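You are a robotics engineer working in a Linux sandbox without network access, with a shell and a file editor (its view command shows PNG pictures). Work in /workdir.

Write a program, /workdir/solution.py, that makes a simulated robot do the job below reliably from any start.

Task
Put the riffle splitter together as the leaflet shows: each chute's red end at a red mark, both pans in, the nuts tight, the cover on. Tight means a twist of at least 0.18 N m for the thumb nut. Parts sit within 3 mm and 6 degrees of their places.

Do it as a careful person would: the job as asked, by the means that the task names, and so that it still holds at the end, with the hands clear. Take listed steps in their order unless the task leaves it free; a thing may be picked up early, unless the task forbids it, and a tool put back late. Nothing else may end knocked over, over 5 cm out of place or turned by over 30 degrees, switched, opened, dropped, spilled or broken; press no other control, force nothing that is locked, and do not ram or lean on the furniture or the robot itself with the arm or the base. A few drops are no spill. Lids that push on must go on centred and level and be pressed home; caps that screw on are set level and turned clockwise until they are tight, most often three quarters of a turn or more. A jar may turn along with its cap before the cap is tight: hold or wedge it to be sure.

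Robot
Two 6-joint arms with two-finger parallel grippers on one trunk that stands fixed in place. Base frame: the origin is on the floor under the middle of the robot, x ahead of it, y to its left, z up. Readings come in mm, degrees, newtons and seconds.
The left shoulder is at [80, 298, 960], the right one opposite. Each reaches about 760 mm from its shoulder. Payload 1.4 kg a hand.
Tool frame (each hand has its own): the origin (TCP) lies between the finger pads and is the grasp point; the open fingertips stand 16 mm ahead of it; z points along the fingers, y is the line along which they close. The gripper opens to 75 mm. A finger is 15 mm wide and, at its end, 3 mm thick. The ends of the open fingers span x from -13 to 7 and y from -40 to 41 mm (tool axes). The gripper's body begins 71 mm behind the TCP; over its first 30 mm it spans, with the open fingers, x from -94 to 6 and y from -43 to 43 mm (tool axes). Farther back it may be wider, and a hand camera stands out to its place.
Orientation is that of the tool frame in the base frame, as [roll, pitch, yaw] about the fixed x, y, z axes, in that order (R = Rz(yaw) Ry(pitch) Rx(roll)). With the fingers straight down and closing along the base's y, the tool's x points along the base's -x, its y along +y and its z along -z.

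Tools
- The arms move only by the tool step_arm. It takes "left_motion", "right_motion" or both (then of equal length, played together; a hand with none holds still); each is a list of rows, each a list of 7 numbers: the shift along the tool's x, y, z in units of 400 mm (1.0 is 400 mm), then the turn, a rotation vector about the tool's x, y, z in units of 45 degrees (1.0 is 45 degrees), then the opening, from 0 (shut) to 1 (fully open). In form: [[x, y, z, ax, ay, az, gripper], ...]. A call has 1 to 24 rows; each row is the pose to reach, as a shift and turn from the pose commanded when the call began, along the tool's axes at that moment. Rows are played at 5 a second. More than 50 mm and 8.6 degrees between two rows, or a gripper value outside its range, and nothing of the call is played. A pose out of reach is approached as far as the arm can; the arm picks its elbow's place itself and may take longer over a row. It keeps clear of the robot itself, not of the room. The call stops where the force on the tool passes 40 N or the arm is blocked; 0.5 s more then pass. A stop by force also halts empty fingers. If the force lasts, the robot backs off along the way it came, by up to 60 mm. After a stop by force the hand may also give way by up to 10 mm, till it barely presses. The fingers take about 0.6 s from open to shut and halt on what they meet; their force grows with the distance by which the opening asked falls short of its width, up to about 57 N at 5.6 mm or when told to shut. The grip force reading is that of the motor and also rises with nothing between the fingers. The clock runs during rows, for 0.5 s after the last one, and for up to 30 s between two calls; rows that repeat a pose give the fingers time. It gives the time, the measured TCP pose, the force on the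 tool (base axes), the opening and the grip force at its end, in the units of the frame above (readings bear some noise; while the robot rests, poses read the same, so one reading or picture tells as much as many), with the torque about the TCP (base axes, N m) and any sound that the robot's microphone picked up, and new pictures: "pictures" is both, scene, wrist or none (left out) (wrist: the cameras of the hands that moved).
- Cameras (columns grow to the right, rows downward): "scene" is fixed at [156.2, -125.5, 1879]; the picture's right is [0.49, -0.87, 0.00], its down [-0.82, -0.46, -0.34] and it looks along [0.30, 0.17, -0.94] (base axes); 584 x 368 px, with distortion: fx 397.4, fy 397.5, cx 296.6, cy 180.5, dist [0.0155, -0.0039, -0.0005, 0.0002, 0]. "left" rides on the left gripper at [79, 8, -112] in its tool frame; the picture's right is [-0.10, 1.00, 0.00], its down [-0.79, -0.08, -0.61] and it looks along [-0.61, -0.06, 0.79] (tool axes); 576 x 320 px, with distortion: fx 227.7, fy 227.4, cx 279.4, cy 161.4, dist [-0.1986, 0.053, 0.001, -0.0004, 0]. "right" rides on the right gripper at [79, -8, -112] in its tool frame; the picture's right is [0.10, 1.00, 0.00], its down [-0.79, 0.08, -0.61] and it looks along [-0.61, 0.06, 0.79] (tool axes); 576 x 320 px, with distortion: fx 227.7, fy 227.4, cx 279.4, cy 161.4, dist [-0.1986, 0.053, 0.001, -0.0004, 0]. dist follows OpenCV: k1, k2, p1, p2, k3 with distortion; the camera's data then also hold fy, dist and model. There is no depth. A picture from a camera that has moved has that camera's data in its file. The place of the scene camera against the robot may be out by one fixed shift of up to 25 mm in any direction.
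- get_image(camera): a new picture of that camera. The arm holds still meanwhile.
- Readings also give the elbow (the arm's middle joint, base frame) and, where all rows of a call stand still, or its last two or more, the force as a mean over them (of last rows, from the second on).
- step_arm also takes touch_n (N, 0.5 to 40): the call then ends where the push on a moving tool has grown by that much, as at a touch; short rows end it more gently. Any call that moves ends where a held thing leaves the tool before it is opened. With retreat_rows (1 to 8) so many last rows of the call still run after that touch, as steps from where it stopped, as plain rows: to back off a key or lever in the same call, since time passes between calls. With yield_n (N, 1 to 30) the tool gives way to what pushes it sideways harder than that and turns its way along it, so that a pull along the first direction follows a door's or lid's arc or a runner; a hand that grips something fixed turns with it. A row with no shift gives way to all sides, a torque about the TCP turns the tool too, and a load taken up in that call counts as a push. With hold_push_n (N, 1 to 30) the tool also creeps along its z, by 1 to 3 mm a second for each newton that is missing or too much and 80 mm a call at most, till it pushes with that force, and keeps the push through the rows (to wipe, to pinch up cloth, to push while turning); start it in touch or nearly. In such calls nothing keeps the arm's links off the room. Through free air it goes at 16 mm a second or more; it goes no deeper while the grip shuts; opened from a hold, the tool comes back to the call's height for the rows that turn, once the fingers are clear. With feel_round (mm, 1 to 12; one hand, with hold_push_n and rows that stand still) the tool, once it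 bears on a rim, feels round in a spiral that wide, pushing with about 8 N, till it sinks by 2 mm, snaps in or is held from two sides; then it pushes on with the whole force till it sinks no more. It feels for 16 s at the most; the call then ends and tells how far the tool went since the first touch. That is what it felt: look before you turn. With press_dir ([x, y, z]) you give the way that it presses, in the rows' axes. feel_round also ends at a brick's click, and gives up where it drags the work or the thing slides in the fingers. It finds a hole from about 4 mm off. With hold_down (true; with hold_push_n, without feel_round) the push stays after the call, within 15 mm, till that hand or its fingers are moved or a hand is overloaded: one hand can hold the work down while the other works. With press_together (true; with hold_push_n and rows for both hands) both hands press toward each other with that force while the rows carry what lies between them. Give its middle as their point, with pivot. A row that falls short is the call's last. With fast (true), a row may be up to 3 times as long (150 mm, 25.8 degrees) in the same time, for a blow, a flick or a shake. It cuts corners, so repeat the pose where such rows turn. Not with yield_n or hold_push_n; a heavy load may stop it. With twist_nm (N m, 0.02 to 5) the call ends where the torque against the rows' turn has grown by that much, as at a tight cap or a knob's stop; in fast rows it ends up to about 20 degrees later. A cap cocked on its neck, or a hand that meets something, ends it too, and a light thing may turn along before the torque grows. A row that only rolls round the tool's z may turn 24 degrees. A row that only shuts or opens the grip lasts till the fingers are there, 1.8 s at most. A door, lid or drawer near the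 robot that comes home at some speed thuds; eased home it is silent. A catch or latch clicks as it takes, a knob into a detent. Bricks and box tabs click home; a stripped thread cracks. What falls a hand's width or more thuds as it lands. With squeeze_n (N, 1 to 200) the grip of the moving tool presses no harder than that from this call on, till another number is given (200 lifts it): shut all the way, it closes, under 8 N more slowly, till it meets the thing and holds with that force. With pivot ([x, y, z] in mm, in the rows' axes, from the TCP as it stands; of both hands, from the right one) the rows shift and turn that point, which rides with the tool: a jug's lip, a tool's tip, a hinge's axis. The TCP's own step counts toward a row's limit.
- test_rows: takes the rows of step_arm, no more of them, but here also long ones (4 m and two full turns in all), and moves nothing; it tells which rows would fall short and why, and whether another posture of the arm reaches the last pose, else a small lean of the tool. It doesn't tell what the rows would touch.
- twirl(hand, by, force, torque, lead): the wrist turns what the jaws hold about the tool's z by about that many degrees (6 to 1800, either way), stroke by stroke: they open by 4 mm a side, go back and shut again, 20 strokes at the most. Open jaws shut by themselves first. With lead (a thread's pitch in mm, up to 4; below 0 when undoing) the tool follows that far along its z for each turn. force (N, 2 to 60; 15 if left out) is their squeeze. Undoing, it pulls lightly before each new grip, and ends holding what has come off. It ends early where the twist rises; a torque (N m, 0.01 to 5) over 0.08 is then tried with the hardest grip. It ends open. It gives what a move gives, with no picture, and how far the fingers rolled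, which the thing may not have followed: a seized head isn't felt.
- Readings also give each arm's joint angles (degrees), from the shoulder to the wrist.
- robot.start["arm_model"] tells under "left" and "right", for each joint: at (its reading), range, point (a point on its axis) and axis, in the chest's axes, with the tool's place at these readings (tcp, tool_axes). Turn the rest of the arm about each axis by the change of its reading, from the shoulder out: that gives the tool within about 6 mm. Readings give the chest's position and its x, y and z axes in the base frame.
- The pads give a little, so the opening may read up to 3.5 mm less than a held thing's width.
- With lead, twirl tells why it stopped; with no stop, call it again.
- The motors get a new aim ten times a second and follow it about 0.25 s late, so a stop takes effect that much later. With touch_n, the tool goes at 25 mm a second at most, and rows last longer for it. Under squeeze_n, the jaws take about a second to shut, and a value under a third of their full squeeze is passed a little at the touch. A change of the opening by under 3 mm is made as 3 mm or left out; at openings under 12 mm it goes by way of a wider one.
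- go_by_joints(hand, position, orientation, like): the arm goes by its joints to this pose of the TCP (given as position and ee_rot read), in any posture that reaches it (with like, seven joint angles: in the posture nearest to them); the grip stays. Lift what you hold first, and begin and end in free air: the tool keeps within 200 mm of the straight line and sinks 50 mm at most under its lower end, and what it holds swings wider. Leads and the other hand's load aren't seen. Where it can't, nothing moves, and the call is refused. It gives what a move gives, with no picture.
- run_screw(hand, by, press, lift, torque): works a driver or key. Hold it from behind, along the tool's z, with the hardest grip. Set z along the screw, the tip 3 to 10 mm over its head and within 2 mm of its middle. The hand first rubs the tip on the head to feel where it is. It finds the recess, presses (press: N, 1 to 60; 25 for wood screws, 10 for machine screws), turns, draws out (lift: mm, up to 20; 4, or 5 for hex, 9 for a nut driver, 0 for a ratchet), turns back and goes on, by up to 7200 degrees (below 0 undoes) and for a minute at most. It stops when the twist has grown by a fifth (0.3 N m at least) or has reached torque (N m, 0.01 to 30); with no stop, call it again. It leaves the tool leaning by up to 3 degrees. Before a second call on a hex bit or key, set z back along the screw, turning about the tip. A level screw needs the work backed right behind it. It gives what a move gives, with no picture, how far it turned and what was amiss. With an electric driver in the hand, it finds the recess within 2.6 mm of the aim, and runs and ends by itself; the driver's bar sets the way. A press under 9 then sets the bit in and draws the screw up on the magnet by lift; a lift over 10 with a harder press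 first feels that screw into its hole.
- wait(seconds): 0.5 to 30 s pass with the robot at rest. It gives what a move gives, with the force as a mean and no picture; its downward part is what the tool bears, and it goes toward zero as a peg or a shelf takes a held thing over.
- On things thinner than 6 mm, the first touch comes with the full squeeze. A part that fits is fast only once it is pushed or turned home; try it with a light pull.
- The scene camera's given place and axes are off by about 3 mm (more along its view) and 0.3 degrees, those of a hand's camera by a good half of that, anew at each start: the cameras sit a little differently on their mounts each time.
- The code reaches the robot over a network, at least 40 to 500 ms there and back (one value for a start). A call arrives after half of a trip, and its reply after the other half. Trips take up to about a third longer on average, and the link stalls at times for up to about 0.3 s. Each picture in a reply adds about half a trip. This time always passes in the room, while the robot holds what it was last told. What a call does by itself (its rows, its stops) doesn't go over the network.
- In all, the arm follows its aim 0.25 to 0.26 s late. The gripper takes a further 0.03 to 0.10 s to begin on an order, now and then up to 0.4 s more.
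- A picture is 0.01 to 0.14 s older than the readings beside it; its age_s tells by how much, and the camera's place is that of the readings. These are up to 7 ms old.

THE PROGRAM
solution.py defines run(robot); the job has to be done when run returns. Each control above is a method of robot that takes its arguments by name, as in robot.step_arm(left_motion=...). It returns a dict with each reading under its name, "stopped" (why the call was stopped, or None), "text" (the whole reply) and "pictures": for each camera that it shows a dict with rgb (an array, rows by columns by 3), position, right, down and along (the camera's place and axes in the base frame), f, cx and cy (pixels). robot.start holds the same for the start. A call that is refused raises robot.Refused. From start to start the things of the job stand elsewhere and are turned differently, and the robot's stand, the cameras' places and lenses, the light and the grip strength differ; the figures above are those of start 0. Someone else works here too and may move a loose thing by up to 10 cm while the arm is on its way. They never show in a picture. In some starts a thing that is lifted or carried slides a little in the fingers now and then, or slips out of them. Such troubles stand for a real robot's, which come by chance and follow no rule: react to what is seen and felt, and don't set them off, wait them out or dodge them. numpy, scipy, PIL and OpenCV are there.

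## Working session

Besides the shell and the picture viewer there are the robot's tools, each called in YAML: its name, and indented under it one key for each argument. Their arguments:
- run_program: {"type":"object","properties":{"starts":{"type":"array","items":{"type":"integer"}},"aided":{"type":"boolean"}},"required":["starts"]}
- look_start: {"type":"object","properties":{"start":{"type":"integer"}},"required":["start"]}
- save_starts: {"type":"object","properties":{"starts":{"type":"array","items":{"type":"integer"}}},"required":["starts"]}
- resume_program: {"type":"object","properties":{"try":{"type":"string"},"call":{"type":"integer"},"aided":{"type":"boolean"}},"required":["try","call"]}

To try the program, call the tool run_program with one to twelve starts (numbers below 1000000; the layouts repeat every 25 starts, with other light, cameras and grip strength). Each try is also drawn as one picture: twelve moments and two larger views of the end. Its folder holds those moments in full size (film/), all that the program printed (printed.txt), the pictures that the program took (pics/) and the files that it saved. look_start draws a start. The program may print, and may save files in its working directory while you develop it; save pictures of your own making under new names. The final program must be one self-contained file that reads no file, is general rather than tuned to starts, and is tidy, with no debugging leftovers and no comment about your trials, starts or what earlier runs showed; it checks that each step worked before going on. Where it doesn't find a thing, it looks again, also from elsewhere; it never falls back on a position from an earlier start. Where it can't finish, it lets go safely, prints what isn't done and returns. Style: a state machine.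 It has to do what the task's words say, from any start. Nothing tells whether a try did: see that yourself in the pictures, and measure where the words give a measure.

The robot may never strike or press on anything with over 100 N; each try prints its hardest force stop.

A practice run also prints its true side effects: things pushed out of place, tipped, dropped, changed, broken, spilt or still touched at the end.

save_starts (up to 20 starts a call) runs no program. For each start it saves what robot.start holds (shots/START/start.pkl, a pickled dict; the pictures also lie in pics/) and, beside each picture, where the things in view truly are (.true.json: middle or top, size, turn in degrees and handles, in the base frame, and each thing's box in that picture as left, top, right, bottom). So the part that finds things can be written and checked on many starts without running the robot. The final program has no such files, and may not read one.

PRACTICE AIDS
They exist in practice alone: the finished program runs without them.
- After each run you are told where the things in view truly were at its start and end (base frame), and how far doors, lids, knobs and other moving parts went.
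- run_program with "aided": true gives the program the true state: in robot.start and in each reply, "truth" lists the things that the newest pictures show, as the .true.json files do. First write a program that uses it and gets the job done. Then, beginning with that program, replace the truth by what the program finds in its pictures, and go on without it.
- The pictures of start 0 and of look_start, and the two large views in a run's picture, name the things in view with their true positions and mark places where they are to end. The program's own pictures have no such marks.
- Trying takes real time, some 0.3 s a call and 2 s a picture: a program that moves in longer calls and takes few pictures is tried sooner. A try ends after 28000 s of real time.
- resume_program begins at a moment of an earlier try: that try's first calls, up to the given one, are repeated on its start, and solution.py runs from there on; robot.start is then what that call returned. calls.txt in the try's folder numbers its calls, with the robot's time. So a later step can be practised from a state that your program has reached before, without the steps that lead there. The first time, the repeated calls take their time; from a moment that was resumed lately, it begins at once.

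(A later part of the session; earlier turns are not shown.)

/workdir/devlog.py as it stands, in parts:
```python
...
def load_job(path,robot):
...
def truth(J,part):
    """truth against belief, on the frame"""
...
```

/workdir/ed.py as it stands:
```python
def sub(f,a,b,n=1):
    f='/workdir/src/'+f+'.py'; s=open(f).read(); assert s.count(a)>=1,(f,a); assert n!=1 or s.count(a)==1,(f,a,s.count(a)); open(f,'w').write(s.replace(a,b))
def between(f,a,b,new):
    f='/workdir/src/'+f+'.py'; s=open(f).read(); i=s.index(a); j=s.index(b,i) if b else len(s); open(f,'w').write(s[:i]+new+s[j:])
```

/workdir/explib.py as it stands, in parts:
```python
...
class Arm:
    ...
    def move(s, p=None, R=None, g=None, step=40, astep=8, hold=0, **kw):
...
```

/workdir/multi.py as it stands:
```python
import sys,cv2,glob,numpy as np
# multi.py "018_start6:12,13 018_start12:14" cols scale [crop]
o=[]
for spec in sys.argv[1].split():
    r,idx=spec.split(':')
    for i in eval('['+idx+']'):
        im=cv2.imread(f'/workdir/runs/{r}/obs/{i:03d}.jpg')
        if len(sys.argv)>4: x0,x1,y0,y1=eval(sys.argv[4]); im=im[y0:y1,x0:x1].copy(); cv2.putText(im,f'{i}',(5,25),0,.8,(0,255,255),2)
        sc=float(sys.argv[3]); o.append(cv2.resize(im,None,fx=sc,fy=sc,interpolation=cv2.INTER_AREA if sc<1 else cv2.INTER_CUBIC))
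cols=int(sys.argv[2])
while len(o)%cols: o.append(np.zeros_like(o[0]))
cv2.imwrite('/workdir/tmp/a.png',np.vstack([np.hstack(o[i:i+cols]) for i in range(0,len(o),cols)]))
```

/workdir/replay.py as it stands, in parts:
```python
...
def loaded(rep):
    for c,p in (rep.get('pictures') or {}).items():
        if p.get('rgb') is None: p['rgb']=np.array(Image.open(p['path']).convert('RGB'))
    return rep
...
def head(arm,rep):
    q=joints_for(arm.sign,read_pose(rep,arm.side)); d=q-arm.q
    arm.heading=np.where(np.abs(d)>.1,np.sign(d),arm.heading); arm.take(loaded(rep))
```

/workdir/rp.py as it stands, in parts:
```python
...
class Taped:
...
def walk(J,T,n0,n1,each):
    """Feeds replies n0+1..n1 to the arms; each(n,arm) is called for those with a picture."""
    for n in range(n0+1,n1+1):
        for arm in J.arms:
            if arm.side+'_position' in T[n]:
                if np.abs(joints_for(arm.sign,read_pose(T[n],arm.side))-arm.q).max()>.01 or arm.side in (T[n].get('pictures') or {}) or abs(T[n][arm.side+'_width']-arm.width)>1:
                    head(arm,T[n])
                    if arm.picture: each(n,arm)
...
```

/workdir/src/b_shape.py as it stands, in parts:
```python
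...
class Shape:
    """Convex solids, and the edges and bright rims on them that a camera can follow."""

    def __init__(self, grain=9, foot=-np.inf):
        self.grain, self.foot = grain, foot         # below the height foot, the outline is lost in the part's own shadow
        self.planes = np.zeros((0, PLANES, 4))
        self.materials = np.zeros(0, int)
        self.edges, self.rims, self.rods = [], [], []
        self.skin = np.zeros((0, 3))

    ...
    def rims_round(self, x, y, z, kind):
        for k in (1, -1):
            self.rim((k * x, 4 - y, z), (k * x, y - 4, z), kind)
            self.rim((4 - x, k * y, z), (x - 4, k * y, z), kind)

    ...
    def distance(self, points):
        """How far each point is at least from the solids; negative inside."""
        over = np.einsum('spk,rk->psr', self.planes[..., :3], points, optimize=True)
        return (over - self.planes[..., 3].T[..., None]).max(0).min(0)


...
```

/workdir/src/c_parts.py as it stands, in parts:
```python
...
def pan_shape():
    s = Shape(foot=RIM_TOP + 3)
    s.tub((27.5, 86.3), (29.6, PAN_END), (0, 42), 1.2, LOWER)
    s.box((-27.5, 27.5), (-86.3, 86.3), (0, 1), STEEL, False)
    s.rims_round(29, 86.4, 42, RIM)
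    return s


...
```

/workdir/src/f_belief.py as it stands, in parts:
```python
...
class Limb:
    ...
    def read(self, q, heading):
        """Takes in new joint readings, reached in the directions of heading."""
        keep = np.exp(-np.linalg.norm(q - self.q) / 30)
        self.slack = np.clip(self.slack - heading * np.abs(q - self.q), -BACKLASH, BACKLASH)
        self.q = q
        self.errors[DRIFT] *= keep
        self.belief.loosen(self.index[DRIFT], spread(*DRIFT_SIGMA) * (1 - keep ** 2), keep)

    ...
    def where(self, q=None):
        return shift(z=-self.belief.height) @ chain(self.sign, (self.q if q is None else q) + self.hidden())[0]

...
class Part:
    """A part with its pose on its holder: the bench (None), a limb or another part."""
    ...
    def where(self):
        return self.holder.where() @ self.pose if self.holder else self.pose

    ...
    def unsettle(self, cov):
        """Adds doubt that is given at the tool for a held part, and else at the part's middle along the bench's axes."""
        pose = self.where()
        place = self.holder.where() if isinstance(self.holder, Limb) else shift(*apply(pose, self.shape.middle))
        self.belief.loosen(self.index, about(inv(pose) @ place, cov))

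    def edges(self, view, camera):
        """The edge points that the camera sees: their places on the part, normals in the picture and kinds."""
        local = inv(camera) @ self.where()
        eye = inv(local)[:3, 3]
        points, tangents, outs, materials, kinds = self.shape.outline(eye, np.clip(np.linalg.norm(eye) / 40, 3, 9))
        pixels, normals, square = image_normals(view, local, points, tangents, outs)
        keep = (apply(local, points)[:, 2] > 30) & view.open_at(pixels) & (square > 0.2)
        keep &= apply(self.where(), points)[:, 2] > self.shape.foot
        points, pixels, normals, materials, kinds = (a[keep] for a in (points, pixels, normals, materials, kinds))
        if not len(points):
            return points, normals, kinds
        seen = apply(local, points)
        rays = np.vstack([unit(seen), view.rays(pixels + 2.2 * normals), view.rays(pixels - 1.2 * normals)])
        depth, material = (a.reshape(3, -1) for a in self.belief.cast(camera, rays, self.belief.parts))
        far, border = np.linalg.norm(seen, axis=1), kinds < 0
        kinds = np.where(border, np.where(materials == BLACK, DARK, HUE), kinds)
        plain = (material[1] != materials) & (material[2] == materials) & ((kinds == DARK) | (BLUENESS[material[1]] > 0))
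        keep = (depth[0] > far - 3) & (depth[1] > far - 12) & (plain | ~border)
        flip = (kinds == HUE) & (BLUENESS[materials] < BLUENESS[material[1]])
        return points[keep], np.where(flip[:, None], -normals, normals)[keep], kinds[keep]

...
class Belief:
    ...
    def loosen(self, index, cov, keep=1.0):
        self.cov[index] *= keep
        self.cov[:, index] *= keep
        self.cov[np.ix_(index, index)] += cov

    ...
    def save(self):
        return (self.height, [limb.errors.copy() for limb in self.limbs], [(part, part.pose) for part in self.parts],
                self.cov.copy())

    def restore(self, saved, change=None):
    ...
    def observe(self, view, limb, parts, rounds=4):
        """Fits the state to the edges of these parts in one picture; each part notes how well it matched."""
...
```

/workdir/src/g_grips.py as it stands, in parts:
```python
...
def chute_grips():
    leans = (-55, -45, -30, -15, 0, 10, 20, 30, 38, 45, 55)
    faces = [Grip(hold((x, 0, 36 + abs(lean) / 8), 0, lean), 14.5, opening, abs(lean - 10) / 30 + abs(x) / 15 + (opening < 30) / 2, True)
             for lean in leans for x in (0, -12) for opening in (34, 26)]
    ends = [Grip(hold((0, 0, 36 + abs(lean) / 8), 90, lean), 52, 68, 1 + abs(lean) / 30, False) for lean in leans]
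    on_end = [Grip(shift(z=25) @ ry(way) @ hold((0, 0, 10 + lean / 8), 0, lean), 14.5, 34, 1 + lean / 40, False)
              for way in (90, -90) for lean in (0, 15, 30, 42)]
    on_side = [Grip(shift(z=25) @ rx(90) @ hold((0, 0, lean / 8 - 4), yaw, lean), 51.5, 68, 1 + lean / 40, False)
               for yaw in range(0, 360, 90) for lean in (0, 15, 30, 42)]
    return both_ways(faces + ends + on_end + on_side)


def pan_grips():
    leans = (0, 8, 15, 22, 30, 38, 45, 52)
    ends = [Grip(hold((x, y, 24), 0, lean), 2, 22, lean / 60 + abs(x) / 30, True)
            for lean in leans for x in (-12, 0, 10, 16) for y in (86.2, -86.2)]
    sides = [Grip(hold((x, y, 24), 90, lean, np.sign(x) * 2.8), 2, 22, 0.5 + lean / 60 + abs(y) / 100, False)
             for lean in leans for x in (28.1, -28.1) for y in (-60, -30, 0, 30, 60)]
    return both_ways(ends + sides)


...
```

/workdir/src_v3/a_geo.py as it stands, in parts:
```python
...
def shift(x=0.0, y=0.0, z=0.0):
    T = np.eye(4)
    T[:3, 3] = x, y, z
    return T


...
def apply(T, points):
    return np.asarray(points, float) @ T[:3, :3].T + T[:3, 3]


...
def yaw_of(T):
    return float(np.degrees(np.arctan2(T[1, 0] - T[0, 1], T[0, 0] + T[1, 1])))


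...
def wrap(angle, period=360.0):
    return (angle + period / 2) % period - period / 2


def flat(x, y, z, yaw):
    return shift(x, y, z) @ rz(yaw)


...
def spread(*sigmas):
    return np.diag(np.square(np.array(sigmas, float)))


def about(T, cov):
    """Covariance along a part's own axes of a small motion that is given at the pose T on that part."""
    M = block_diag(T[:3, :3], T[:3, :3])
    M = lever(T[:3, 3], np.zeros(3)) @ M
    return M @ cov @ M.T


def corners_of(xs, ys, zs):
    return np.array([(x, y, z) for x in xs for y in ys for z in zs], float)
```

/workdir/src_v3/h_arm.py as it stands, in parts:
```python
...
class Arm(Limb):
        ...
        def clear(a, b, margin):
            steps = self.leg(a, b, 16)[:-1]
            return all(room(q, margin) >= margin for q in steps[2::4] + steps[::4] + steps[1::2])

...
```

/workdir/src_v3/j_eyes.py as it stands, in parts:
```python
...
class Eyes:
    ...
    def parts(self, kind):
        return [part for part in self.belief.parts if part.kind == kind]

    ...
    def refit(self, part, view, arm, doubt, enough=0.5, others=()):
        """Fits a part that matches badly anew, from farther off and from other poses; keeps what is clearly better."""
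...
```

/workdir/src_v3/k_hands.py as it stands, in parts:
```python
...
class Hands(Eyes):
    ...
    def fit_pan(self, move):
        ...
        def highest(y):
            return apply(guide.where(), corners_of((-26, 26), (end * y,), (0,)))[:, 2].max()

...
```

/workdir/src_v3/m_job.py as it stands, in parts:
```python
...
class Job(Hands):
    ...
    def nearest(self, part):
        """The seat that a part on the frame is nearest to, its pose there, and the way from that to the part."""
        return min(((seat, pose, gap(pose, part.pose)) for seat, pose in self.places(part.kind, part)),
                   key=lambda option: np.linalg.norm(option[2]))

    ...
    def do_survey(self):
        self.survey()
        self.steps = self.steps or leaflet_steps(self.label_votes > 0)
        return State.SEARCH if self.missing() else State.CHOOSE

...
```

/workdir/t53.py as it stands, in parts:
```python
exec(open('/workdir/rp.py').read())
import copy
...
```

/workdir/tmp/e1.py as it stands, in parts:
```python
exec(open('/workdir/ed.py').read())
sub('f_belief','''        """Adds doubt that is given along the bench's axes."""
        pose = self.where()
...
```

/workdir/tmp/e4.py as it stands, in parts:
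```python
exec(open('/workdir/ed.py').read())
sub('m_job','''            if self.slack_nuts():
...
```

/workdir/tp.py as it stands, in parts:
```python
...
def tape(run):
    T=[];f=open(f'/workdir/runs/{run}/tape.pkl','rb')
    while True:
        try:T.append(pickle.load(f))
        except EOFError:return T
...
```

```bash
cd /workdir; cat > t54.py <<'E'
exec(open('/workdir/rp.py').read())
import io, copy
variant=sys.argv[1]; verbose=len(sys.argv)>3
if variant=='old': SHAPES['pan'].foot=-np.inf
ENOUGH=dict(old=.5,new=.7,new5=.5)[variant]
lines=[]
def note(*a): lines.append(a)
allerr=[]
for st in map(int,sys.argv[2].split(',')):
    T=tape(f'022_start{st}'); log=open(f'runs/022_start{st}/log.txt').read().splitlines()
    n0=int([l for l in log if '== CHOOSE' in l][0][1:].split()[0])
    R=ROB[0]=Taped(T,0,n0); R.start=loaded(T[0]); J=Job(R)
    try: J.do_survey()
    except End: print('end early')
    takes=[int(l[1:].split()[0]) for l in log if '  take' in l]
    R.truth=None; out=[]
    for n in range(n0+1,min(len(T),n0+60)):
        R.n=n; R.truth=T[n].get('truth') or R.truth
        for arm in J.arms:
            if arm.side+'_position' not in T[n]: continue
            head(arm,T[n])
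            if arm.load() and not .9<arm.width<5:
                p=arm.load(); w=p.where(); onf=np.abs((inv(J.frame.where())@w)[:2,3]).max()<100 and w[2,3]>4
                p.put(J.frame if onf else None,w if onf else flat(*w[:2,3],0,yaw_of(w)),spread(1.5,2.5,2,1.5,2.5,1) if onf else ON_BENCH)
            if not arm.load() and n in takes and .9<arm.width<5:
                p=min(J.parts('pan'),key=lambda p:np.linalg.norm((p.where()-arm.where())[:3,3])); tool=inv(p.where())@arm.where()
                tip=apply(tool,(0,0,16)); dev=(abs(tip[1])-86.4)*np.sign(tip[1])*EY if abs(tip[1])>80 else (abs(tip[0])-28.1)*np.sign(tip[0])*EX
                tool=shift(*-dev)@tool
                p.put(arm,arm.where()@inv(tool),about(tool,spread(1.2,.15,1.2,*SLOP['pan'])))
            if arm.picture:
                load=arm.load()
                if load: load.unsettle(spread(1,.05,1,*SLOP['pan']))
                else:
                    p=min(J.parts('pan'),key=lambda p:np.linalg.norm((p.where()-arm.where())[:3,3]))
                    if p.holder is None and arm.width>18: p.unsettle(RESTING*9)
                view=arm.view(); J.belief.observe(view,arm,J.belief.parts)
                if load: J.refit(load,view,arm,spread(4,.05,4,.5,7,.5),ENOUGH)
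                elif p.holder is None: J.refit(p,view,arm,spread(6,6,.1,.1,.1,8),.35 if variant=='old' else ENOUGH)
                p=load or p; lines.clear(); truth(J,p)
                if lines and p.shown>8:
                    e=lines[0][7]; tag='H' if load else 'B' if p.holder is None else 'F'
                    out.append((tag,*e,wrap(lines[0][9]-lines[0][3],180),p.match,p.shown))
                    if verbose: print(n,tag,lines[0][1],e,round(out[-1][4],1),p.shown,round(p.match,2))
    for tag in 'BHF':
        r=np.array([o[1:] for o in out if o[0]==tag])
        if len(r): print(variant,st,tag,len(r),'med',np.median(r,0).round(1)[:4],'max',np.abs(r).max(0).round(1)[:4],'match',np.percentile(r[:,4],(0,50)).round(2),'shown',np.percentile(r[:,5],(0,50)))
E
(timeout 550 python t54.py old 105,104,124,108,101,106,110,123 > tmp/o1.txt 2>&1 &  timeout 550 python t54.py new 105,104,124,108,101,106,110,123 > tmp/o2.txt 2>&1; wait); sort -k2,3 -s tmp/o1.txt tmp/o2.txt | cut -c1-170
```

```text
old 101 B 9 med [-0.1  1.1  0.1 -2. ] max [0.8 3.8 0.3 2.6] match [0.53 0.65] shown [54. 83.]
new 101 B 9 med [ 0.6  2.9  0.  -0.4] max [1.3 3.8 0.2 1.3] match [0.8  0.87] shown [31. 56.]
old 101 F 11 med [-2.3 68.3  4.1  0. ] max [ 2.9 74.4  8.1  1.5] match [0.03 0.25] shown [32. 51.]
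new 101 F 11 med [-1.7 68.   4.   0.2] max [ 2.4 74.1  8.   1.4] match [0.13 0.29] shown [33. 52.]
old 101 H 10 med [ 0.6 -1.1  0.4 -0.1] max [2.2 1.7 1.  1.5] match [0.43 0.72] shown [23. 84.]
new 101 H 10 med [ 0.8 -1.5  0.3  0.4] max [2.3 2.  0.8 1.9] match [0.43 0.72] shown [23. 84.]
old 104 B 11 med [-10.7  55.1   0.3  -1.1] max [19.9 56.3  0.7  2.1] match [0.17 0.35] shown [113. 125.]
new 104 B 11 med [-10.3  54.8   0.1  -0.4] max [12.1 57.8  0.3  0.9] match [0.34 0.48] shown [74. 92.]
old 104 F 6 med [14.2 27.9 -6.2  2.5] max [17.2 54.7  7.1  3.7] match [0.21 0.43] shown [51. 80.]
new 104 F 6 med [-5.7 24.2  3.4 -5.2] max [14.8 44.2  6.6  7.6] match [0.26 0.42] shown [60. 81.]
old 104 H 12 med [ 7.8  5.  -2.8  3.4] max [18.2 60.5  7.1  5.3] match [0.18 0.43] shown [35. 93.]
new 104 H 12 med [-13.8   5.4   4.   -3.7] max [16.7 54.   7.1  7.7] match [0.17 0.44] shown [31.  91.5]
old 105 B 8 med [ 32.8  49.2 -16.   -0.9] max [33.6 50.7 16.1  4. ] match [0.25 0.37] shown [44.  62.5]
new 105 B 8 med [ 37.4  57.3 -16.   -0.5] max [44.  60.8 16.1  2.6] match [0.46 0.59] shown [38. 49.]
old 105 H 29 med [23.5 50.8 -2.6 -7.5] max [42.3 53.7 31.2 10.9] match [0.07 0.33] shown [57. 68.]
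new 105 H 29 med [25.2 58.7 -3.  -6.5] max [41.7 61.8 31.   9.2] match [0.22 0.36] shown [37. 67.]
old 106 B 4 med [-5.   4.   0.   1.2] max [5.6 5.  0.  1.7] match [0.61 0.63] shown [133. 144.]
new 106 B 4 med [-4.8  4.9  0.   1.2] max [5.4 6.1 0.  1.5] match [0.9  0.92] shown [89. 90.]
old 106 F 12 med [-2.5 68.6  5.2 -0.7] max [ 6.4 76.6  9.2  1.5] match [0.   0.33] shown [37. 65.]
new 106 F 12 med [-2.6 68.7  4.5 -0.8] max [ 6.2 76.7  8.5  1.4] match [0.   0.31] shown [37. 63.]
old 106 H 10 med [-2.9  0.7  1.4  1. ] max [6.  3.8 1.9 2. ] match [0.57 0.75] shown [ 42.  108.5]
new 106 H 10 med [-2.9  0.6  1.2  1.1] max [5.7 4.6 1.7 2.1] match [0.45 0.78] shown [ 40.  100.5]
old 108 B 4 med [-2.1  3.4 -0.2  0.8] max [4.4 4.1 0.4 1.2] match [0.56 0.65] shown [146. 157.]
new 108 B 4 med [-2.4  3.2 -0.2  0.7] max [4.1 4.2 0.3 1.2] match [0.83 0.91] shown [93. 96.]
old 108 F 11 med [-0.1 71.6  6.8 -1. ] max [ 2.5 76.6 10.8  1.7] match [0.  0.1] shown [46. 67.]
new 108 F 11 med [-0.1 71.6  6.3 -0.8] max [ 2.4 76.7 10.4  1.6] match [0.  0.1] shown [46. 66.]
old 108 H 16 med [-1.   0.2  0.4  0.6] max [4.  3.9 2.5 1.7] match [0.58 0.72] shown [54. 71.]
new 108 H 16 med [-1.   0.1  0.3  0.6] max [3.9 4.  2.  1.5] match [0.58 0.75] shown [54.  70.5]
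old 110 B 4 med [-1.   2.   0.   0.4] max [1.5 3.4 0.1 0.9] match [0.53 0.57] shown [131.  153.5]
new 110 B 4 med [-1.2  2.6  0.1  0.2] max [1.6 3.3 0.2 0.3] match [0.86 0.89] shown [78.  92.5]
old 110 F 11 med [ 0.6 78.6  6.7  0.4] max [ 1.2 79.6  7.   1.4] match [0.08 0.33] shown [37. 61.]
new 110 F 11 med [ 0.4 78.7  7.   0.5] max [ 1.4 79.7  7.3  1.5] match [0.   0.28] shown [30. 56.]
old 110 H 10 med [-0.2 -0.   0.8  0.8] max [3.  2.4 1.8 1.2] match [0.19 0.77] shown [ 32.  104.5]
new 110 H 10 med [0.2 0.  0.6 0.8] max [2.5 2.2 1.5 1.3] match [0.16 0.75] shown [ 32.  103.5]
old 123 B 24 med [ 6.4  5.2 -0.2 -2.8] max [129.7  68.4  15.    7. ] match [0.15 0.47] shown [10.  44.5]
new 123 B 24 med [ 9.   6.2 -0.2 -2.1] max [133.2  86.2  15.1  18.2] match [0.43 0.74] shown [ 9. 24.]
old 123 H 8 med [ 3.2 -0.2  0.2 -1. ] max [133.8  11.9  15.5   7. ] match [0.2  0.75] shown [ 10.  107.5]
new 123 H 6 med [ 1.4 -0.4  0.5 -1. ] max [ 7.4 18.2  5.7  3.6] match [0.51 0.91] shown [ 35.  120.5]
old 124 B 7 med [-1.3  3.6  0.1  0.5] max [9.9 4.5 0.1 2. ] match [0.57 0.64] shown [ 67. 143.]
new 124 B 7 med [-1.3  3.5  0.   0.2] max [7.9 4.9 0.1 1. ] match [0.85 0.92] shown [67. 87.]
old 124 F 16 med [ -0.9 -14.1   1.8   1.1] max [ 2.2 73.5  7.4  2. ] match [0.17 0.62] shown [50. 72.]
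new 124 F 16 med [ -0.8 -14.4   1.8   1. ] max [ 2.4 73.6  7.5  2.2] match [0.13 0.69] shown [45.  66.5]
old 124 H 12 med [0.5 0.6 0.6 1. ] max [8.8 2.3 1.9 1.6] match [0.52 0.83] shown [42.  88.5]
new 124 H 12 med [0.4 0.4 0.6 1. ] max [7.4 2.2 1.7 1.7] match [0.52 0.86] shown [41. 83.]
```

```bash
cd /workdir; (timeout 550 python t54.py old 105,106 v > tmp/o1.txt 2>&1 &  timeout 550 python t54.py new 105,106 v > tmp/o2.txt 2>&1; wait); for f in tmp/o1.txt tmp/o2.txt; do head -12 $f; grep -A12 "105 H" $f | tail -12; done | cut -c1-150; python multi.py "022_start105:15,16,17,18,19,20" 2 0.6
```

```text
17 B [ 52.5 286.5  21. ] [-0.6  3.6 -0.1] 0.0 160 0.62
19 B [135.2 337.7  21. ] [ 0.9  1.5 -0.1] -1.3 72 0.79
24 H [135.2 337.7  21. ] [-42.3   6.2  31.2] -0.4 93 0.18
25 H [77.2 70.  68. ] [30.4 47.9  3.4] -1.7 60 0.3
27 H [69.9 79.9 51. ] [31.1 47.5  4.1] -2.5 57 0.07
28 H [68.1 73.8 42. ] [33.4 47.1  1. ] -1.5 62 0.16
29 H [71.1 73.9 39. ] [31.3 47.4 -2.6] -2.6 67 0.22
31 B [72.1 73.9 37. ] [ 32.9  49.2 -16. ] -0.9 57 0.58
32 B [72.1 73.9 37. ] [ 32.8  49.5 -16. ] -0.9 71 0.25
33 B [72.1 73.9 37. ] [ 32.8  49.3 -16. ] -0.9 68 0.26
34 B [72.1 73.9 37. ] [ 32.7  49.2 -16. ] -0.8 51 0.37
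35 B [72.1 73.9 37. ] [ 33.6  49.6 -16. ] -2.5 53 0.36
18 B [ 75.2 302.   21. ] [-5.6  2.8  0. ] 1.1 133 0.62
20 B [ 75.2 302.   21. ] [-5.6  2.9  0. ] 0.7 135 0.65
24 H [ 73.4 305.1  51. ] [-3.8  2.8 -0.4] 1.0 135 0.61
25 H [69.  67.1 72. ] [-0.6  1.4 -0.1] 1.9 84 0.89
26 H [66.3 75.2 53. ] [-4.7  0.8  1.9] -0.4 42 0.57
27 H [65.3 74.2 41. ] [-6.   0.9  1.6] -1.7 58 0.57
28 H [63.3 73.3 36. ] [-5.3  0.6  1.6] -1.0 63 0.63
30 F [63.3 73.3 36. ] [-6.4  0.6  2. ] -1.3 67 0.57
31 F [63.3 73.3 36. ] [-5.4  0.7  1.2] -1.2 70 0.49
32 F [63.3 73.3 36. ] [-4.6  0.7  2. ] -0.7 63 0.79
35 F [61.9 43.3 34. ] [-3.4 30.6  4.2] 0.3 78 0.5
36 F [61.5 10.3 33. ] [-3.  63.6  5.2] 0.3 80 0.17
17 B [ 52.5 286.5  21. ] [-0.3  2.6 -0.1] 0.3 93 0.96
19 B [135.2 337.7  21. ] [ 1.7  2.4 -0.1] -0.7 56 0.98
24 H [135.2 337.7  21. ] [-41.7   6.7  31. ] 0.3 93 0.22
25 H [77.2 70.  68. ] [29.6 49.2 -0.5] -1.0 65 0.48
27 H [69.9 79.9 51. ] [31.2 49.4 -0.2] -0.7 74 0.26
28 H [68.1 73.8 42. ] [33.9 48.8 -4. ] 0.6 62 0.44
29 H [71.1 73.9 39. ] [32.2 48.9 -7.5] 0.2 47 0.53
31 B [72.1 73.9 37. ] [ 33.7  52.7 -16. ] -0.6 45 0.71
32 B [72.1 73.9 37. ] [ 43.8  56.8 -16. ] -0.5 54 0.46
33 B [72.1 73.9 37. ] [ 44.   58.2 -16. ] -0.5 51 0.55
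34 B [72.1 73.9 37. ] [ 41.   59.4 -16.1] -2.2 47 0.49
35 B [72.1 73.9 37. ] [ 41.5  57.8 -16. ] -2.6 41 0.49
18 B [ 75.2 302.   21. ] [-5.4  3.7 -0. ] 1.3 89 0.91
20 B [ 75.2 302.   21. ] [-5.3  3.9  0. ] 1.1 94 0.95
24 H [ 73.4 305.1  51. ] [-3.9  2.9 -0.2] 1.1 135 0.61
25 H [69.  67.1 72. ] [-0.4  1.2  0.1] 2.1 84 0.88
26 H [66.3 75.2 53. ] [-3.   0.7  1.5] 0.8 40 0.45
27 H [65.3 74.2 41. ] [-5.7  0.9  1.4] -1.6 58 0.57
28 H [63.3 73.3 36. ] [-5.2  0.6  1.3] -0.8 53 0.62
30 F [63.3 73.3 36. ] [-6.2  0.7  1.7] -1.2 66 0.55
31 F [63.3 73.3 36. ] [-5.4  0.8  1.1] -1.1 69 0.46
32 F [63.3 73.3 36. ] [-4.8  0.8  1.5] -0.8 60 0.83
35 F [61.9 43.3 34. ] [-3.4 30.7  3.5] 0.2 78 0.5
36 F [61.5 10.3 33. ] [-3.  63.7  4.5] 0.2 78 0.14
```

View /workdir/tmp/a.png

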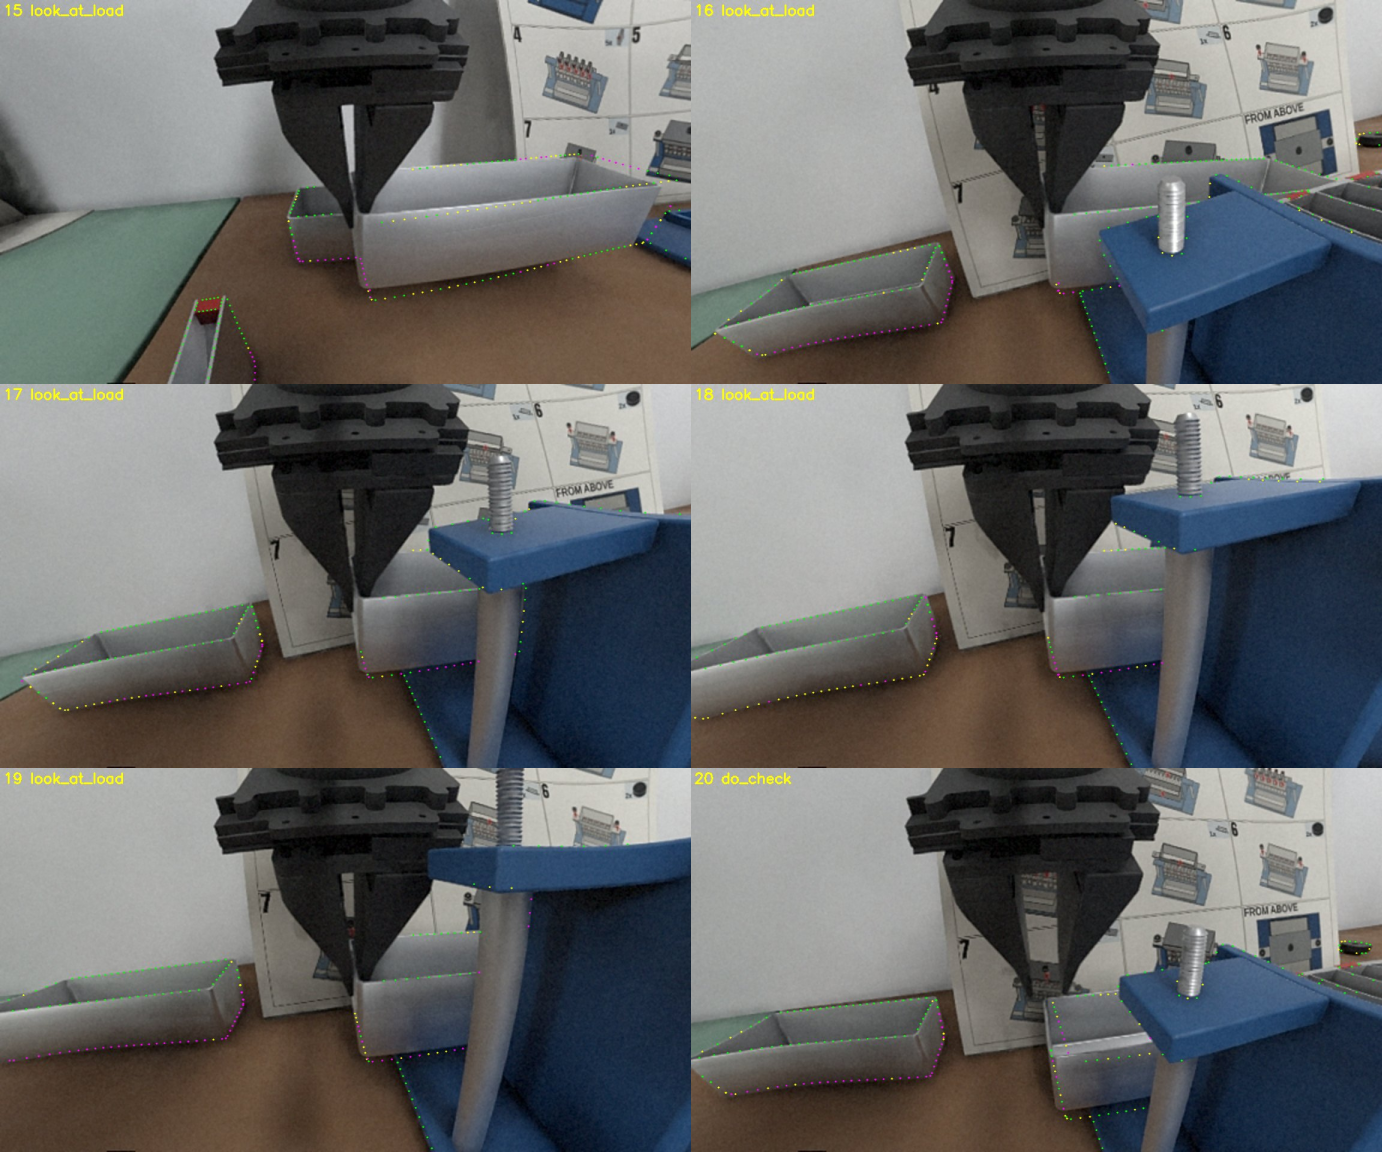

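```bash
cd /workdir; python - <<'E'
s=open('t54.py').read()
s=s.replace("""p=min(J.parts('pan'),key=lambda p:np.linalg.norm((p.where()-arm.where())[:3,3])); tool""","""p=min(J.parts('pan'),key=lambda p:p.shape.distance(apply(inv(p.where())@arm.where(),[(0,0,12)]))[0]); tool""")
s=s.replace("""p=min(J.parts('pan'),key=lambda p:np.linalg.norm((p.where()-arm.where())[:3,3]))
""","""p=min(J.parts('pan'),key=lambda p:p.shape.distance(apply(inv(p.where())@arm.where(),[(0,0,12)]))[0])
""")
s=s.replace("ENOUGH=dict(old=.5,new=.7,new5=.5)[variant]","""ENOUGH=dict(old=.5).get(variant,.7)
if variant.startswith('rim'):
    if variant=='rim0': SHAPES['pan'].foot=-np.inf
    old_edges=Part.edges
    def edges(self,view,camera):
        p,n,k=old_edges(self,view,camera)
        return (p,n,np.where(k==HUE,RIM,k)) if self.kind=='pan' else (p,n,k)
    Part.edges=edges""")
s=s.replace("for n in range(n0+1,min(len(T),n0+60)):","n1=[int(l[1:].split()[0]) for l in log if '== PUSH' in l or '== RECOVER' in l or 'CAPPED' in l][0]\n    for n in range(n0+1,min(len(T),n1+1)):")
open('t54.py','w').write(s)
E
L=105,124,108,101,106,110,123
(for v in old new; do timeout 280 python t54.py $v $L > tmp/o_$v.txt 2>&1; done &  for v in rim rim0; do timeout 280 python t54.py $v $L > tmp/o_$v.txt 2>&1; done; wait); sort -k2,3 -s tmp/o_{old,new,rim,rim0}.txt | grep -v " B " | cut -c1-130
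```

```text
old 101 F 1 med [-0.4 -1.7  0.3 -1.5] max [0.4 1.7 0.3 1.5] match [0.57 0.57] shown [51. 51.]
new 101 F 1 med [-1.  -2.   1.2 -1.2] max [1.  2.  1.2 1.2] match [0.55 0.55] shown [53. 53.]
rim 101 F 1 med [-0.5 -0.3 -1.3 -0.1] max [0.5 0.3 1.3 0.1] match [1. 1.] shown [43. 43.]
rim0 101 F 1 med [-0.8 -0.1 -1.5 -0.2] max [0.8 0.1 1.5 0.2] match [0.98 0.98] shown [48. 48.]
old 101 H 5 med [ 0.6 -1.4  0.2 -1. ] max [1.7 1.6 0.5 1.3] match [0.42 0.64] shown [23. 50.]
new 101 H 5 med [ 0.1 -1.7  0.7 -0.9] max [1.7 1.9 1.1 1.4] match [0.48 0.62] shown [25. 52.]
rim 101 H 5 med [-0.6 -0.9  0.6  0.2] max [0.7 1.9 1.5 1.1] match [0.79 0.89] shown [24. 45.]
rim0 101 H 5 med [-0.7 -0.6  0.6  0. ] max [1.8 1.7 1.6 0.8] match [0.79 0.9 ] shown [24. 49.]
old 105 F 4 med [-8.8 -1.2  5.4  1.4] max [9.3 1.3 5.5 2.2] match [0.17 0.42] shown [49.  55.5]
new 105 F 4 med [-4.  -1.7  3.   1.3] max [5.2 1.8 3.2 1.4] match [0.45 0.53] shown [50. 56.]
rim 105 F 4 med [-0.7  0.9  0.7  0.8] max [0.7 1.  0.9 1. ] match [0.91 0.93] shown [49. 52.]
rim0 105 F 4 med [0.  1.2 0.  1.8] max [0.5 1.2 0.3 2.2] match [0.85 0.88] shown [52. 57.]
old 105 H 5 med [-8.2 -1.3  3.5  1.7] max [11.5  1.5  6.   2.5] match [0.43 0.54] shown [35. 45.]
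new 105 H 5 med [-4.  -0.6  1.8  1.6] max [6.9 1.5 3.5 2.2] match [0.42 0.53] shown [36. 47.]
rim 105 H 5 med [-0.1 -0.3  0.5  1.5] max [2.4 2.1 1.6 2.4] match [0.86 0.93] shown [35. 45.]
rim0 105 H 5 med [ 0.1 -0.3  1.4  3.1] max [4.3 1.9 2.4 4.1] match [0.75 0.85] shown [34. 45.]
old 106 F 2 med [-5.9  0.6  1.6 -1.2] max [6.4 0.7 2.  1.3] match [0.49 0.53] shown [67.  68.5]
new 106 F 2 med [-5.8  0.8  1.4 -1.1] max [6.2 0.8 1.7 1.2] match [0.46 0.5 ] shown [66.  67.5]
rim 106 F 2 med [-2.8  2.  -0.4  1.6] max [2.9 2.  0.7 1.7] match [0.78 0.87] shown [60.  64.5]
rim0 106 F 2 med [-2.6  1.9 -1.   2. ] max [2.9 1.9 1.1 2.1] match [0.78 0.87] shown [58.  65.5]
old 106 H 5 med [-4.7  0.9  1.6 -0.4] max [6.  2.8 1.9 1.9] match [0.57 0.61] shown [42. 63.]
new 106 H 5 med [-3.9  0.9  1.3  0.8] max [5.7 2.9 1.5 2.1] match [0.45 0.61] shown [40. 58.]
rim 106 H 5 med [-1.8  1.7 -0.7  2.3] max [5.7 2.8 1.1 2.6] match [0.81 0.88] shown [37. 51.]
rim0 106 H 5 med [-1.7  1.9 -0.7  2.4] max [5.8 3.1 1.  2.7] match [0.81 0.87] shown [37. 52.]
old 108 F 1 med [-2.1  0.7  4.4 -1. ] max [2.1 0.7 4.4 1. ] match [0.64 0.64] shown [85. 85.]
new 108 F 1 med [-1.5  0.6  3.2 -0.8] max [1.5 0.6 3.2 0.8] match [0.65 0.65] shown [88. 88.]
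rim 108 F 1 med [-2.7  2.3  4.6  1.4] max [2.7 2.3 4.6 1.4] match [0.73 0.73] shown [86. 86.]
rim0 108 F 1 med [-3.2  2.1  5.4  1.4] max [3.2 2.1 5.4 1.4] match [0.75 0.75] shown [85. 85.]
old 108 H 11 med [-0.4  0.   0.3  0.7] max [4.  3.4 2.5 1.7] match [0.58 0.66] shown [54. 64.]
new 108 H 11 med [-0.4  0.   0.1  0.7] max [3.9 3.5 2.  1.5] match [0.62 0.69] shown [54. 64.]
rim 108 H 11 med [-1.4  0.8  0.8  1.4] max [5.1 3.4 1.8 1.9] match [0.85 0.9 ] shown [51. 62.]
rim0 108 H 11 med [-1.3  0.8  0.8  1.3] max [5.1 3.2 1.8 1.9] match [0.85 0.88] shown [51. 62.]
old 110 F 1 med [ 1.1  3.3 -0.3  0.5] max [1.1 3.3 0.3 0.5] match [0.56 0.56] shown [66. 66.]
new 110 F 1 med [ 1.4  3.3 -0.6  0.5] max [1.4 3.3 0.6 0.5] match [0.66 0.66] shown [61. 61.]
rim 110 F 1 med [-2.4  0.8  1.4  0.4] max [2.4 0.8 1.4 0.4] match [0.87 0.87] shown [71. 71.]
rim0 110 F 1 med [-2.4  0.8  1.4  0.5] max [2.4 0.8 1.4 0.5] match [0.9 0.9] shown [72. 72.]
old 110 H 5 med [-1.   0.2  0.7  0.8] max [3.  2.3 1.8 1.2] match [0.19 0.65] shown [32. 43.]
new 110 H 5 med [-0.4  0.2  0.   0.9] max [2.5 1.8 1.5 1.3] match [0.16 0.64] shown [32. 42.]
rim 110 H 5 med [-1.9  0.6  0.5  0.7] max [3.3 2.5 2.  1.3] match [0.85 0.86] shown [31. 41.]
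rim0 110 H 5 med [-1.8  0.6  0.4  0.7] max [3.3 2.3 2.  1.3] match [0.8  0.89] shown [31. 41.]
old 124 F 4 med [-0.2  0.7  1.3  1.9] max [0.4 1.  1.4 2. ] match [0.61 0.69] shown [ 87. 125.]
new 124 F 4 med [0.2 0.2 1.  1.9] max [0.3 0.2 1.3 2.2] match [0.82 0.83] shown [74. 83.]
rim 124 F 4 med [-0.3 -0.7  1.4  2. ] max [1.  0.7 1.8 2.3] match [0.95 0.96] shown [74. 83.]
rim0 124 F 4 med [-0.5 -0.3  1.5  1.9] max [1.1 0.4 1.8 2.2] match [0.78 0.87] shown [ 86.  124.5]
old 124 H 5 med [-0.9 -1.1  0.8  1.3] max [3.2 2.3 1.6 1.6] match [0.73 0.87] shown [ 97. 138.]
new 124 H 5 med [-0.9 -1.   0.8  1.3] max [3.1 2.2 1.6 1.7] match [0.73 0.91] shown [ 86. 129.]
rim 124 H 5 med [-2.1 -0.5  1.5  1.8] max [4.4 2.3 2.  2.6] match [0.87 0.91] shown [ 85. 131.]
rim0 124 H 5 med [-2.  -0.6  1.5  1.8] max [4.5 2.2 2.  2.7] match [0.87 0.91] shown [ 97. 138.]
```

```bash
cd /workdir; python - <<'E'
exec(open('/workdir/ed.py').read())
sub('b_shape',"""    def __init__(self, grain=9, foot=-np.inf):
        self.grain, self.foot = grain, foot         # below the height foot, the outline is lost in the part's own shadow
""","""    def __init__(self, grain=9, border=HUE, foot=-np.inf):
        \"\"\"The outline is an edge of the kind border, but below the height foot it is lost in the part's own shadow.\"\"\"
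        self.grain, self.border, self.foot = grain, border, foot
""")
sub('c_parts',"Shape(foot=RIM_TOP + 3)","Shape(border=RIM, foot=RIM_TOP + 3)")
sub('f_belief',"np.where(materials == BLACK, DARK, HUE)","np.where(materials == BLACK, DARK, self.shape.border)")
s=open('t54.py').read()
i=s.index("if variant.startswith('rim')"); j=s.index("lines=[]")
s=s[:i]+"""if variant[0]=='w':
    w,l=map(float,variant[1:].split('_'))
    sh=Shape(border=RIM,foot=RIM_TOP+3); sh.tub((w,l),(29.6,PAN_END),(0,42),1.2,LOWER); sh.box((-w,w),(-l,l),(0,1),STEEL,False); sh.rims_round(29,86.4,42,RIM); SHAPES['pan']=sh
"""+s[j:]
s=s.replace("    for tag in 'BHF':","    allerr+=[o[1:] for o in out if o[0]!='B' and o[-1]>25]\n    for tag in '':")
s+="r=np.array(allerr); print(variant,len(r),'mean',r.mean(0).round(2),'rms',np.sqrt((r**2).mean(0)).round(2)[:4])\n"
open('t54.py','w').write(s)
E
L=105,124,108,101,106,110,123
(for v in w26.5_85.8 w28.5_86.6; do timeout 280 python t54.py $v $L; done &  for v in w27.5_86.3 w29.5_87; do timeout 280 python t54.py $v $L; done; wait)
```

```text
w27.5_86.3 48 mean [-1.46  0.63  0.6   1.35  0.9  74.23] rms [1.96 1.27 1.28 1.51]
w26.5_85.8 48 mean [-2.48  0.6   1.06  1.82  0.85 75.06] rms [2.86 1.28 1.72 1.97]
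w29.5_87 48 mean [ 0.55  0.49 -0.24  0.6   0.93 73.06] rms [1.56 1.25 1.09 0.9 ]
w28.5_86.6 48 mean [-0.39  0.56  0.13  0.91  0.92 73.5 ] rms [1.36 1.27 1.11 1.1 ]
```

```bash
cd /workdir; python - <<'E'
s=open('t54.py').read()
s=s.replace("w,l=map(float","w,l,W,r=map(float").replace("(29.6,PAN_END)","(W,PAN_END)").replace("rims_round(29,","rims_round(r,")
open('t54.py','w').write(s)
E
L=105,124,108,101,106,110,123
(for v in w29_87_29.6_29 w30_87_30_29.4 w29_87_29_28.4; do timeout 280 python t54.py $v $L; done &  for v in w29.5_87_30_29.4 w29.5_87.5_29.6_29 w29_86.5_30_29.4; do timeout 280 python t54.py $v $L; done; wait)
```

```text
w29.5_87_30_29.4 48 mean [ 0.58  0.5  -0.26  0.63  0.93 73.1 ] rms [1.56 1.27 1.06 0.91]
w29_87_29.6_29 48 mean [-0.01  0.5   0.08  0.72  0.93 73.58] rms [1.43 1.24 0.97 0.96]
w30_87_30_29.4 48 mean [ 1.17  0.49 -0.6   0.54  0.92 73.  ] rms [1.92 1.27 1.27 0.89]
w29.5_87.5_29.6_29 48 mean [ 0.53  0.31 -0.13  0.51  0.93 72.71] rms [1.44 1.24 0.93 0.8 ]
w29_86.5_30_29.4 48 mean [ 0.29  0.52 -0.38  0.89  0.89 73.6 ] rms [1.42 1.29 1.15 1.14]
w29_87_29_28.4 48 mean [-0.07  0.47  0.14  0.76  0.92 73.33] rms [1.44 1.26 0.97 0.96]
```

```bash
cd /workdir; python - <<'E'
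exec(open('/workdir/ed.py').read())
sub('c_parts',"""    s.tub((27.5, 86.3), (29.6, PAN_END), (0, 42), 1.2, LOWER)
    s.box((-27.5, 27.5), (-86.3, 86.3), (0, 1), STEEL, False)
""","""    s.tub((29.3, PAN_END), (29.6, PAN_END), (0, 42), 1.2, LOWER)
    s.box((-29.3, 29.3), (-PAN_END, PAN_END), (0, 1), STEEL, False)
""")
sub('g_grips',"90, lean, np.sign(x) * 2.8)","90, lean)")
sub('g_grips',"for x in (28.1, -28.1)","for x in (29, -29)")
sub('g_grips',"(86.2, -86.2)","(86.4, -86.4)")
sub('k_hands',"corners_of((-26, 26), (end * y,)","corners_of((-29, 29), (end * y,)")
E
cat > t55.py <<'E'
exec(open('/workdir/rp.py').read())
def note(*a): pass
for st in map(int,sys.argv[1].split(',')):
    run=f'021_start{st}'; T=tape(run); fs=sorted(glob.glob(f'runs/{run}/states/*'))
    names=[os.path.basename(f)[:-4] for f in fs]; out=[]; off=[]; seat=[]
    for i,f in enumerate(fs[:-1]):
        n0=int(names[i][:4]); n1=int(names[i+1][:4])
        if 'TAKE' in f and i<16:
            R=ROB[0]=Taped(T,n0,0); J=load_job(f,R)
            if any(a.load() for a in J.arms) or J.move.part.kind!='pan' or J.move.part.holder: continue
            def each(n,arm):
                if out and out[-1][0]==i: return
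                view=arm.view(); p=J.move.part; p.unsettle(RESTING*9)
                J.belief.observe(view,arm,J.belief.parts); out.append((i,p.shown,round(p.match,2)))
                sv=J.belief.save()
                for d in (shift(0,25),shift(0,-50),shift(20,0),rz(15)):
                    p.pose=p.pose@d; p.unsettle(RESTING*9); J.belief.observe(view,arm,[p]); off.append(round(p.match,2)); J.belief.restore(sv)
            walk(J,T,n0,min(n1,n0+3),each)
        if 'INSPECT' in f:
            R=ROB[0]=Taped(T,n0,0); J=load_job(f,R)
            def each(n,arm):
                for p in J.parts('pan'): J.belief.loosen(p.index, spread(.5, .5, 1, .5, .5, .5))
                J.belief.observe(arm.view(),arm,J.belief.parts)
                seat.extend((p.shown,round(p.match,2),J.nearest(p)[2].round(1).tolist()) for p in J.parts('pan') if p.shown>10)
            walk(J,T,n0,n1,each)
    print(st,[o[1:] for o in out],'off',off); print('   ',seat)
E
(python t55.py 100,101,102,104,105,106 > tmp/o1.txt 2>&1 & python t55.py 107,108,110,114,123,124 > tmp/o2.txt 2>&1; wait); cat tmp/o1.txt tmp/o2.txt | cut -c1-260;  python t54.py cur 104 v | head -4
```

```text
100 [(95, 0.93), (97, 0.93)] off [0.56, 0.59, 0.53, 0.24, 0.64, 0.5, 0.31, 0.4]
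    [(64, 0.89, [1.6, 1.3, 1.5, 0.1, -0.2, 0.1]), (64, 0.94, [1.6, 1.5, 1.1, 0.0, -0.9, -0.3])]
101 [(84, 0.11), (100, 0.9), (84, 0.9)] off [0.09, 0.17, 0.49, 0.16, 0.56, 0.66, 0.36, 0.35, 0.72, 0.73, 0.22, 0.57]
    [(66, 0.95, [0.9, -2.1, 1.6, 0.2, -0.6, 0.8]), (66, 0.94, [1.3, -1.9, 1.7, 0.2, -1.0, 0.9])]
102 [(102, 0.81), (95, 0.93)] off [0.57, 0.58, 0.6, 0.23, 0.53, 0.5, 0.26, 0.29]
    [(65, 0.95, [0.7, 0.0, 1.9, -0.0, -0.1, -0.3]), (67, 0.94, [1.4, -0.2, 1.6, -0.3, -1.3, -0.7])]
104 [(86, 0.98), (94, 0.96), (106, 0.99)] off [0.66, 0.62, 0.32, 0.49, 0.58, 0.72, 0.28, 0.29, 0.61, 0.55, 0.36, 0.45]
    []
105 [(90, 0.81), (98, 0.42)] off [0.52, 0.72, 0.45, 0.25, 0.17, 0.39, 0.6, 0.35]
    []
106 [(89, 0.93), (88, 0.93)] off [0.58, 0.7, 0.32, 0.25, 0.57, 0.55, 0.26, 0.28]
    [(65, 0.98, [-1.7, -1.2, 1.0, 0.1, -0.3, -0.8]), (65, 0.95, [-1.7, -1.3, 1.0, -0.1, -0.6, -0.7])]
107 [(98, 0.93), (88, 0.94)] off [0.63, 0.69, 0.42, 0.29, 0.56, 0.61, 0.22, 0.48]
    [(65, 0.98, [-0.6, 0.1, 1.4, -0.1, -0.5, -0.9]), (65, 1.0, [-0.0, -0.0, 1.6, -0.0, -0.9, -1.2])]
108 [(105, 0.95), (96, 0.08), (100, 0.49)] off [0.62, 0.69, 0.33, 0.4, 0.07, 0.02, 0.25, 0.14, 0.46, 0.61, 0.18, 0.2]
    [(64, 0.94, [-0.2, 0.5, 1.7, -0.2, -1.0, -0.4]), (64, 0.98, [0.8, -0.1, 1.6, 0.1, -1.4, -0.5])]
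110 [(96, 0.88), (86, 0.97), (85, 0.98)] off [0.63, 0.59, 0.66, 0.16, 0.59, 0.59, 0.67, 0.33, 0.59, 0.74, 0.22, 0.36]
    [(64, 0.97, [0.5, -0.2, 1.1, -0.1, -0.3, -1.0])]
114 [(95, 0.89), (108, 0.5), (87, 0.92)] off [0.52, 0.65, 0.58, 0.36, 0.45, 0.35, 0.44, 0.29, 0.66, 0.56, 0.21, 0.52]
    [(13, 0.62, [1.3, -1.0, -0.2, -0.0, -1.0, -1.1]), (64, 0.92, [0.4, 1.4, 1.1, 0.0, -0.3, 0.1]), (65, 0.82, [1.5, 1.2, 0.9, 0.0, -0.7, 0.4])]
123 [(101, 0.98), (89, 1.0)] off [0.57, 0.58, 0.52, 0.29, 0.62, 0.71, 0.23, 0.41]
    [(64, 0.98, [-0.4, -1.3, 1.1, -0.2, 0.1, -0.7]), (64, 0.98, [-0.2, -1.3, 1.2, -0.2, -0.2, -0.7])]
124 [(91, 0.98), (88, 0.93)] off [0.59, 0.6, 0.35, 0.33, 0.69, 0.67, 0.27, 0.53]
    [(19, 0.26, [1.2, 2.1, -3.3, 0.1, -0.5, 0.1]), (66, 0.98, [1.0, -0.6, 0.4, -0.1, -0.5, -0.7]), (12, 0.17, [1.2, 2.3, -3.0, -0.3, -0.7, -0.3]), (66, 0.98, [0.7, -0.7, 0.1, 0.1, -0.6, -0.3])]
17 B [ 68.2 250.2  21. ] [-10.   56.3   0. ] -0.6 85 0.51
19 B [ 68.2 250.2  21. ] [-10.3  56.6   0. ] -0.5 80 0.59/workdir/t54.py:52: RuntimeWarning: Mean of empty slice.
  r=np.array(allerr); print(variant,len(r),'mean',r.mean(0).round(2),'rms',np.sqrt((r**2).mean(0)).round(2)[:4])
numpy/_core/_methods.py:144: RuntimeWarning: invalid value encountered in scalar divide
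  ret = ret.dtype.type(ret / rcount)
Traceback (most recent call last):
  File "/workdir/t54.py", line 52, in <module>
    r=np.array(allerr); print(variant,len(r),'mean',r.mean(0).round(2),'rms',np.sqrt((r**2).mean(0)).round(2)[:4])
                                                                             ~~~~~~~~~~~~~~~~~~~~~~~~~~~~~~~~^^^^
IndexError: invalid index to scalar variable.
```

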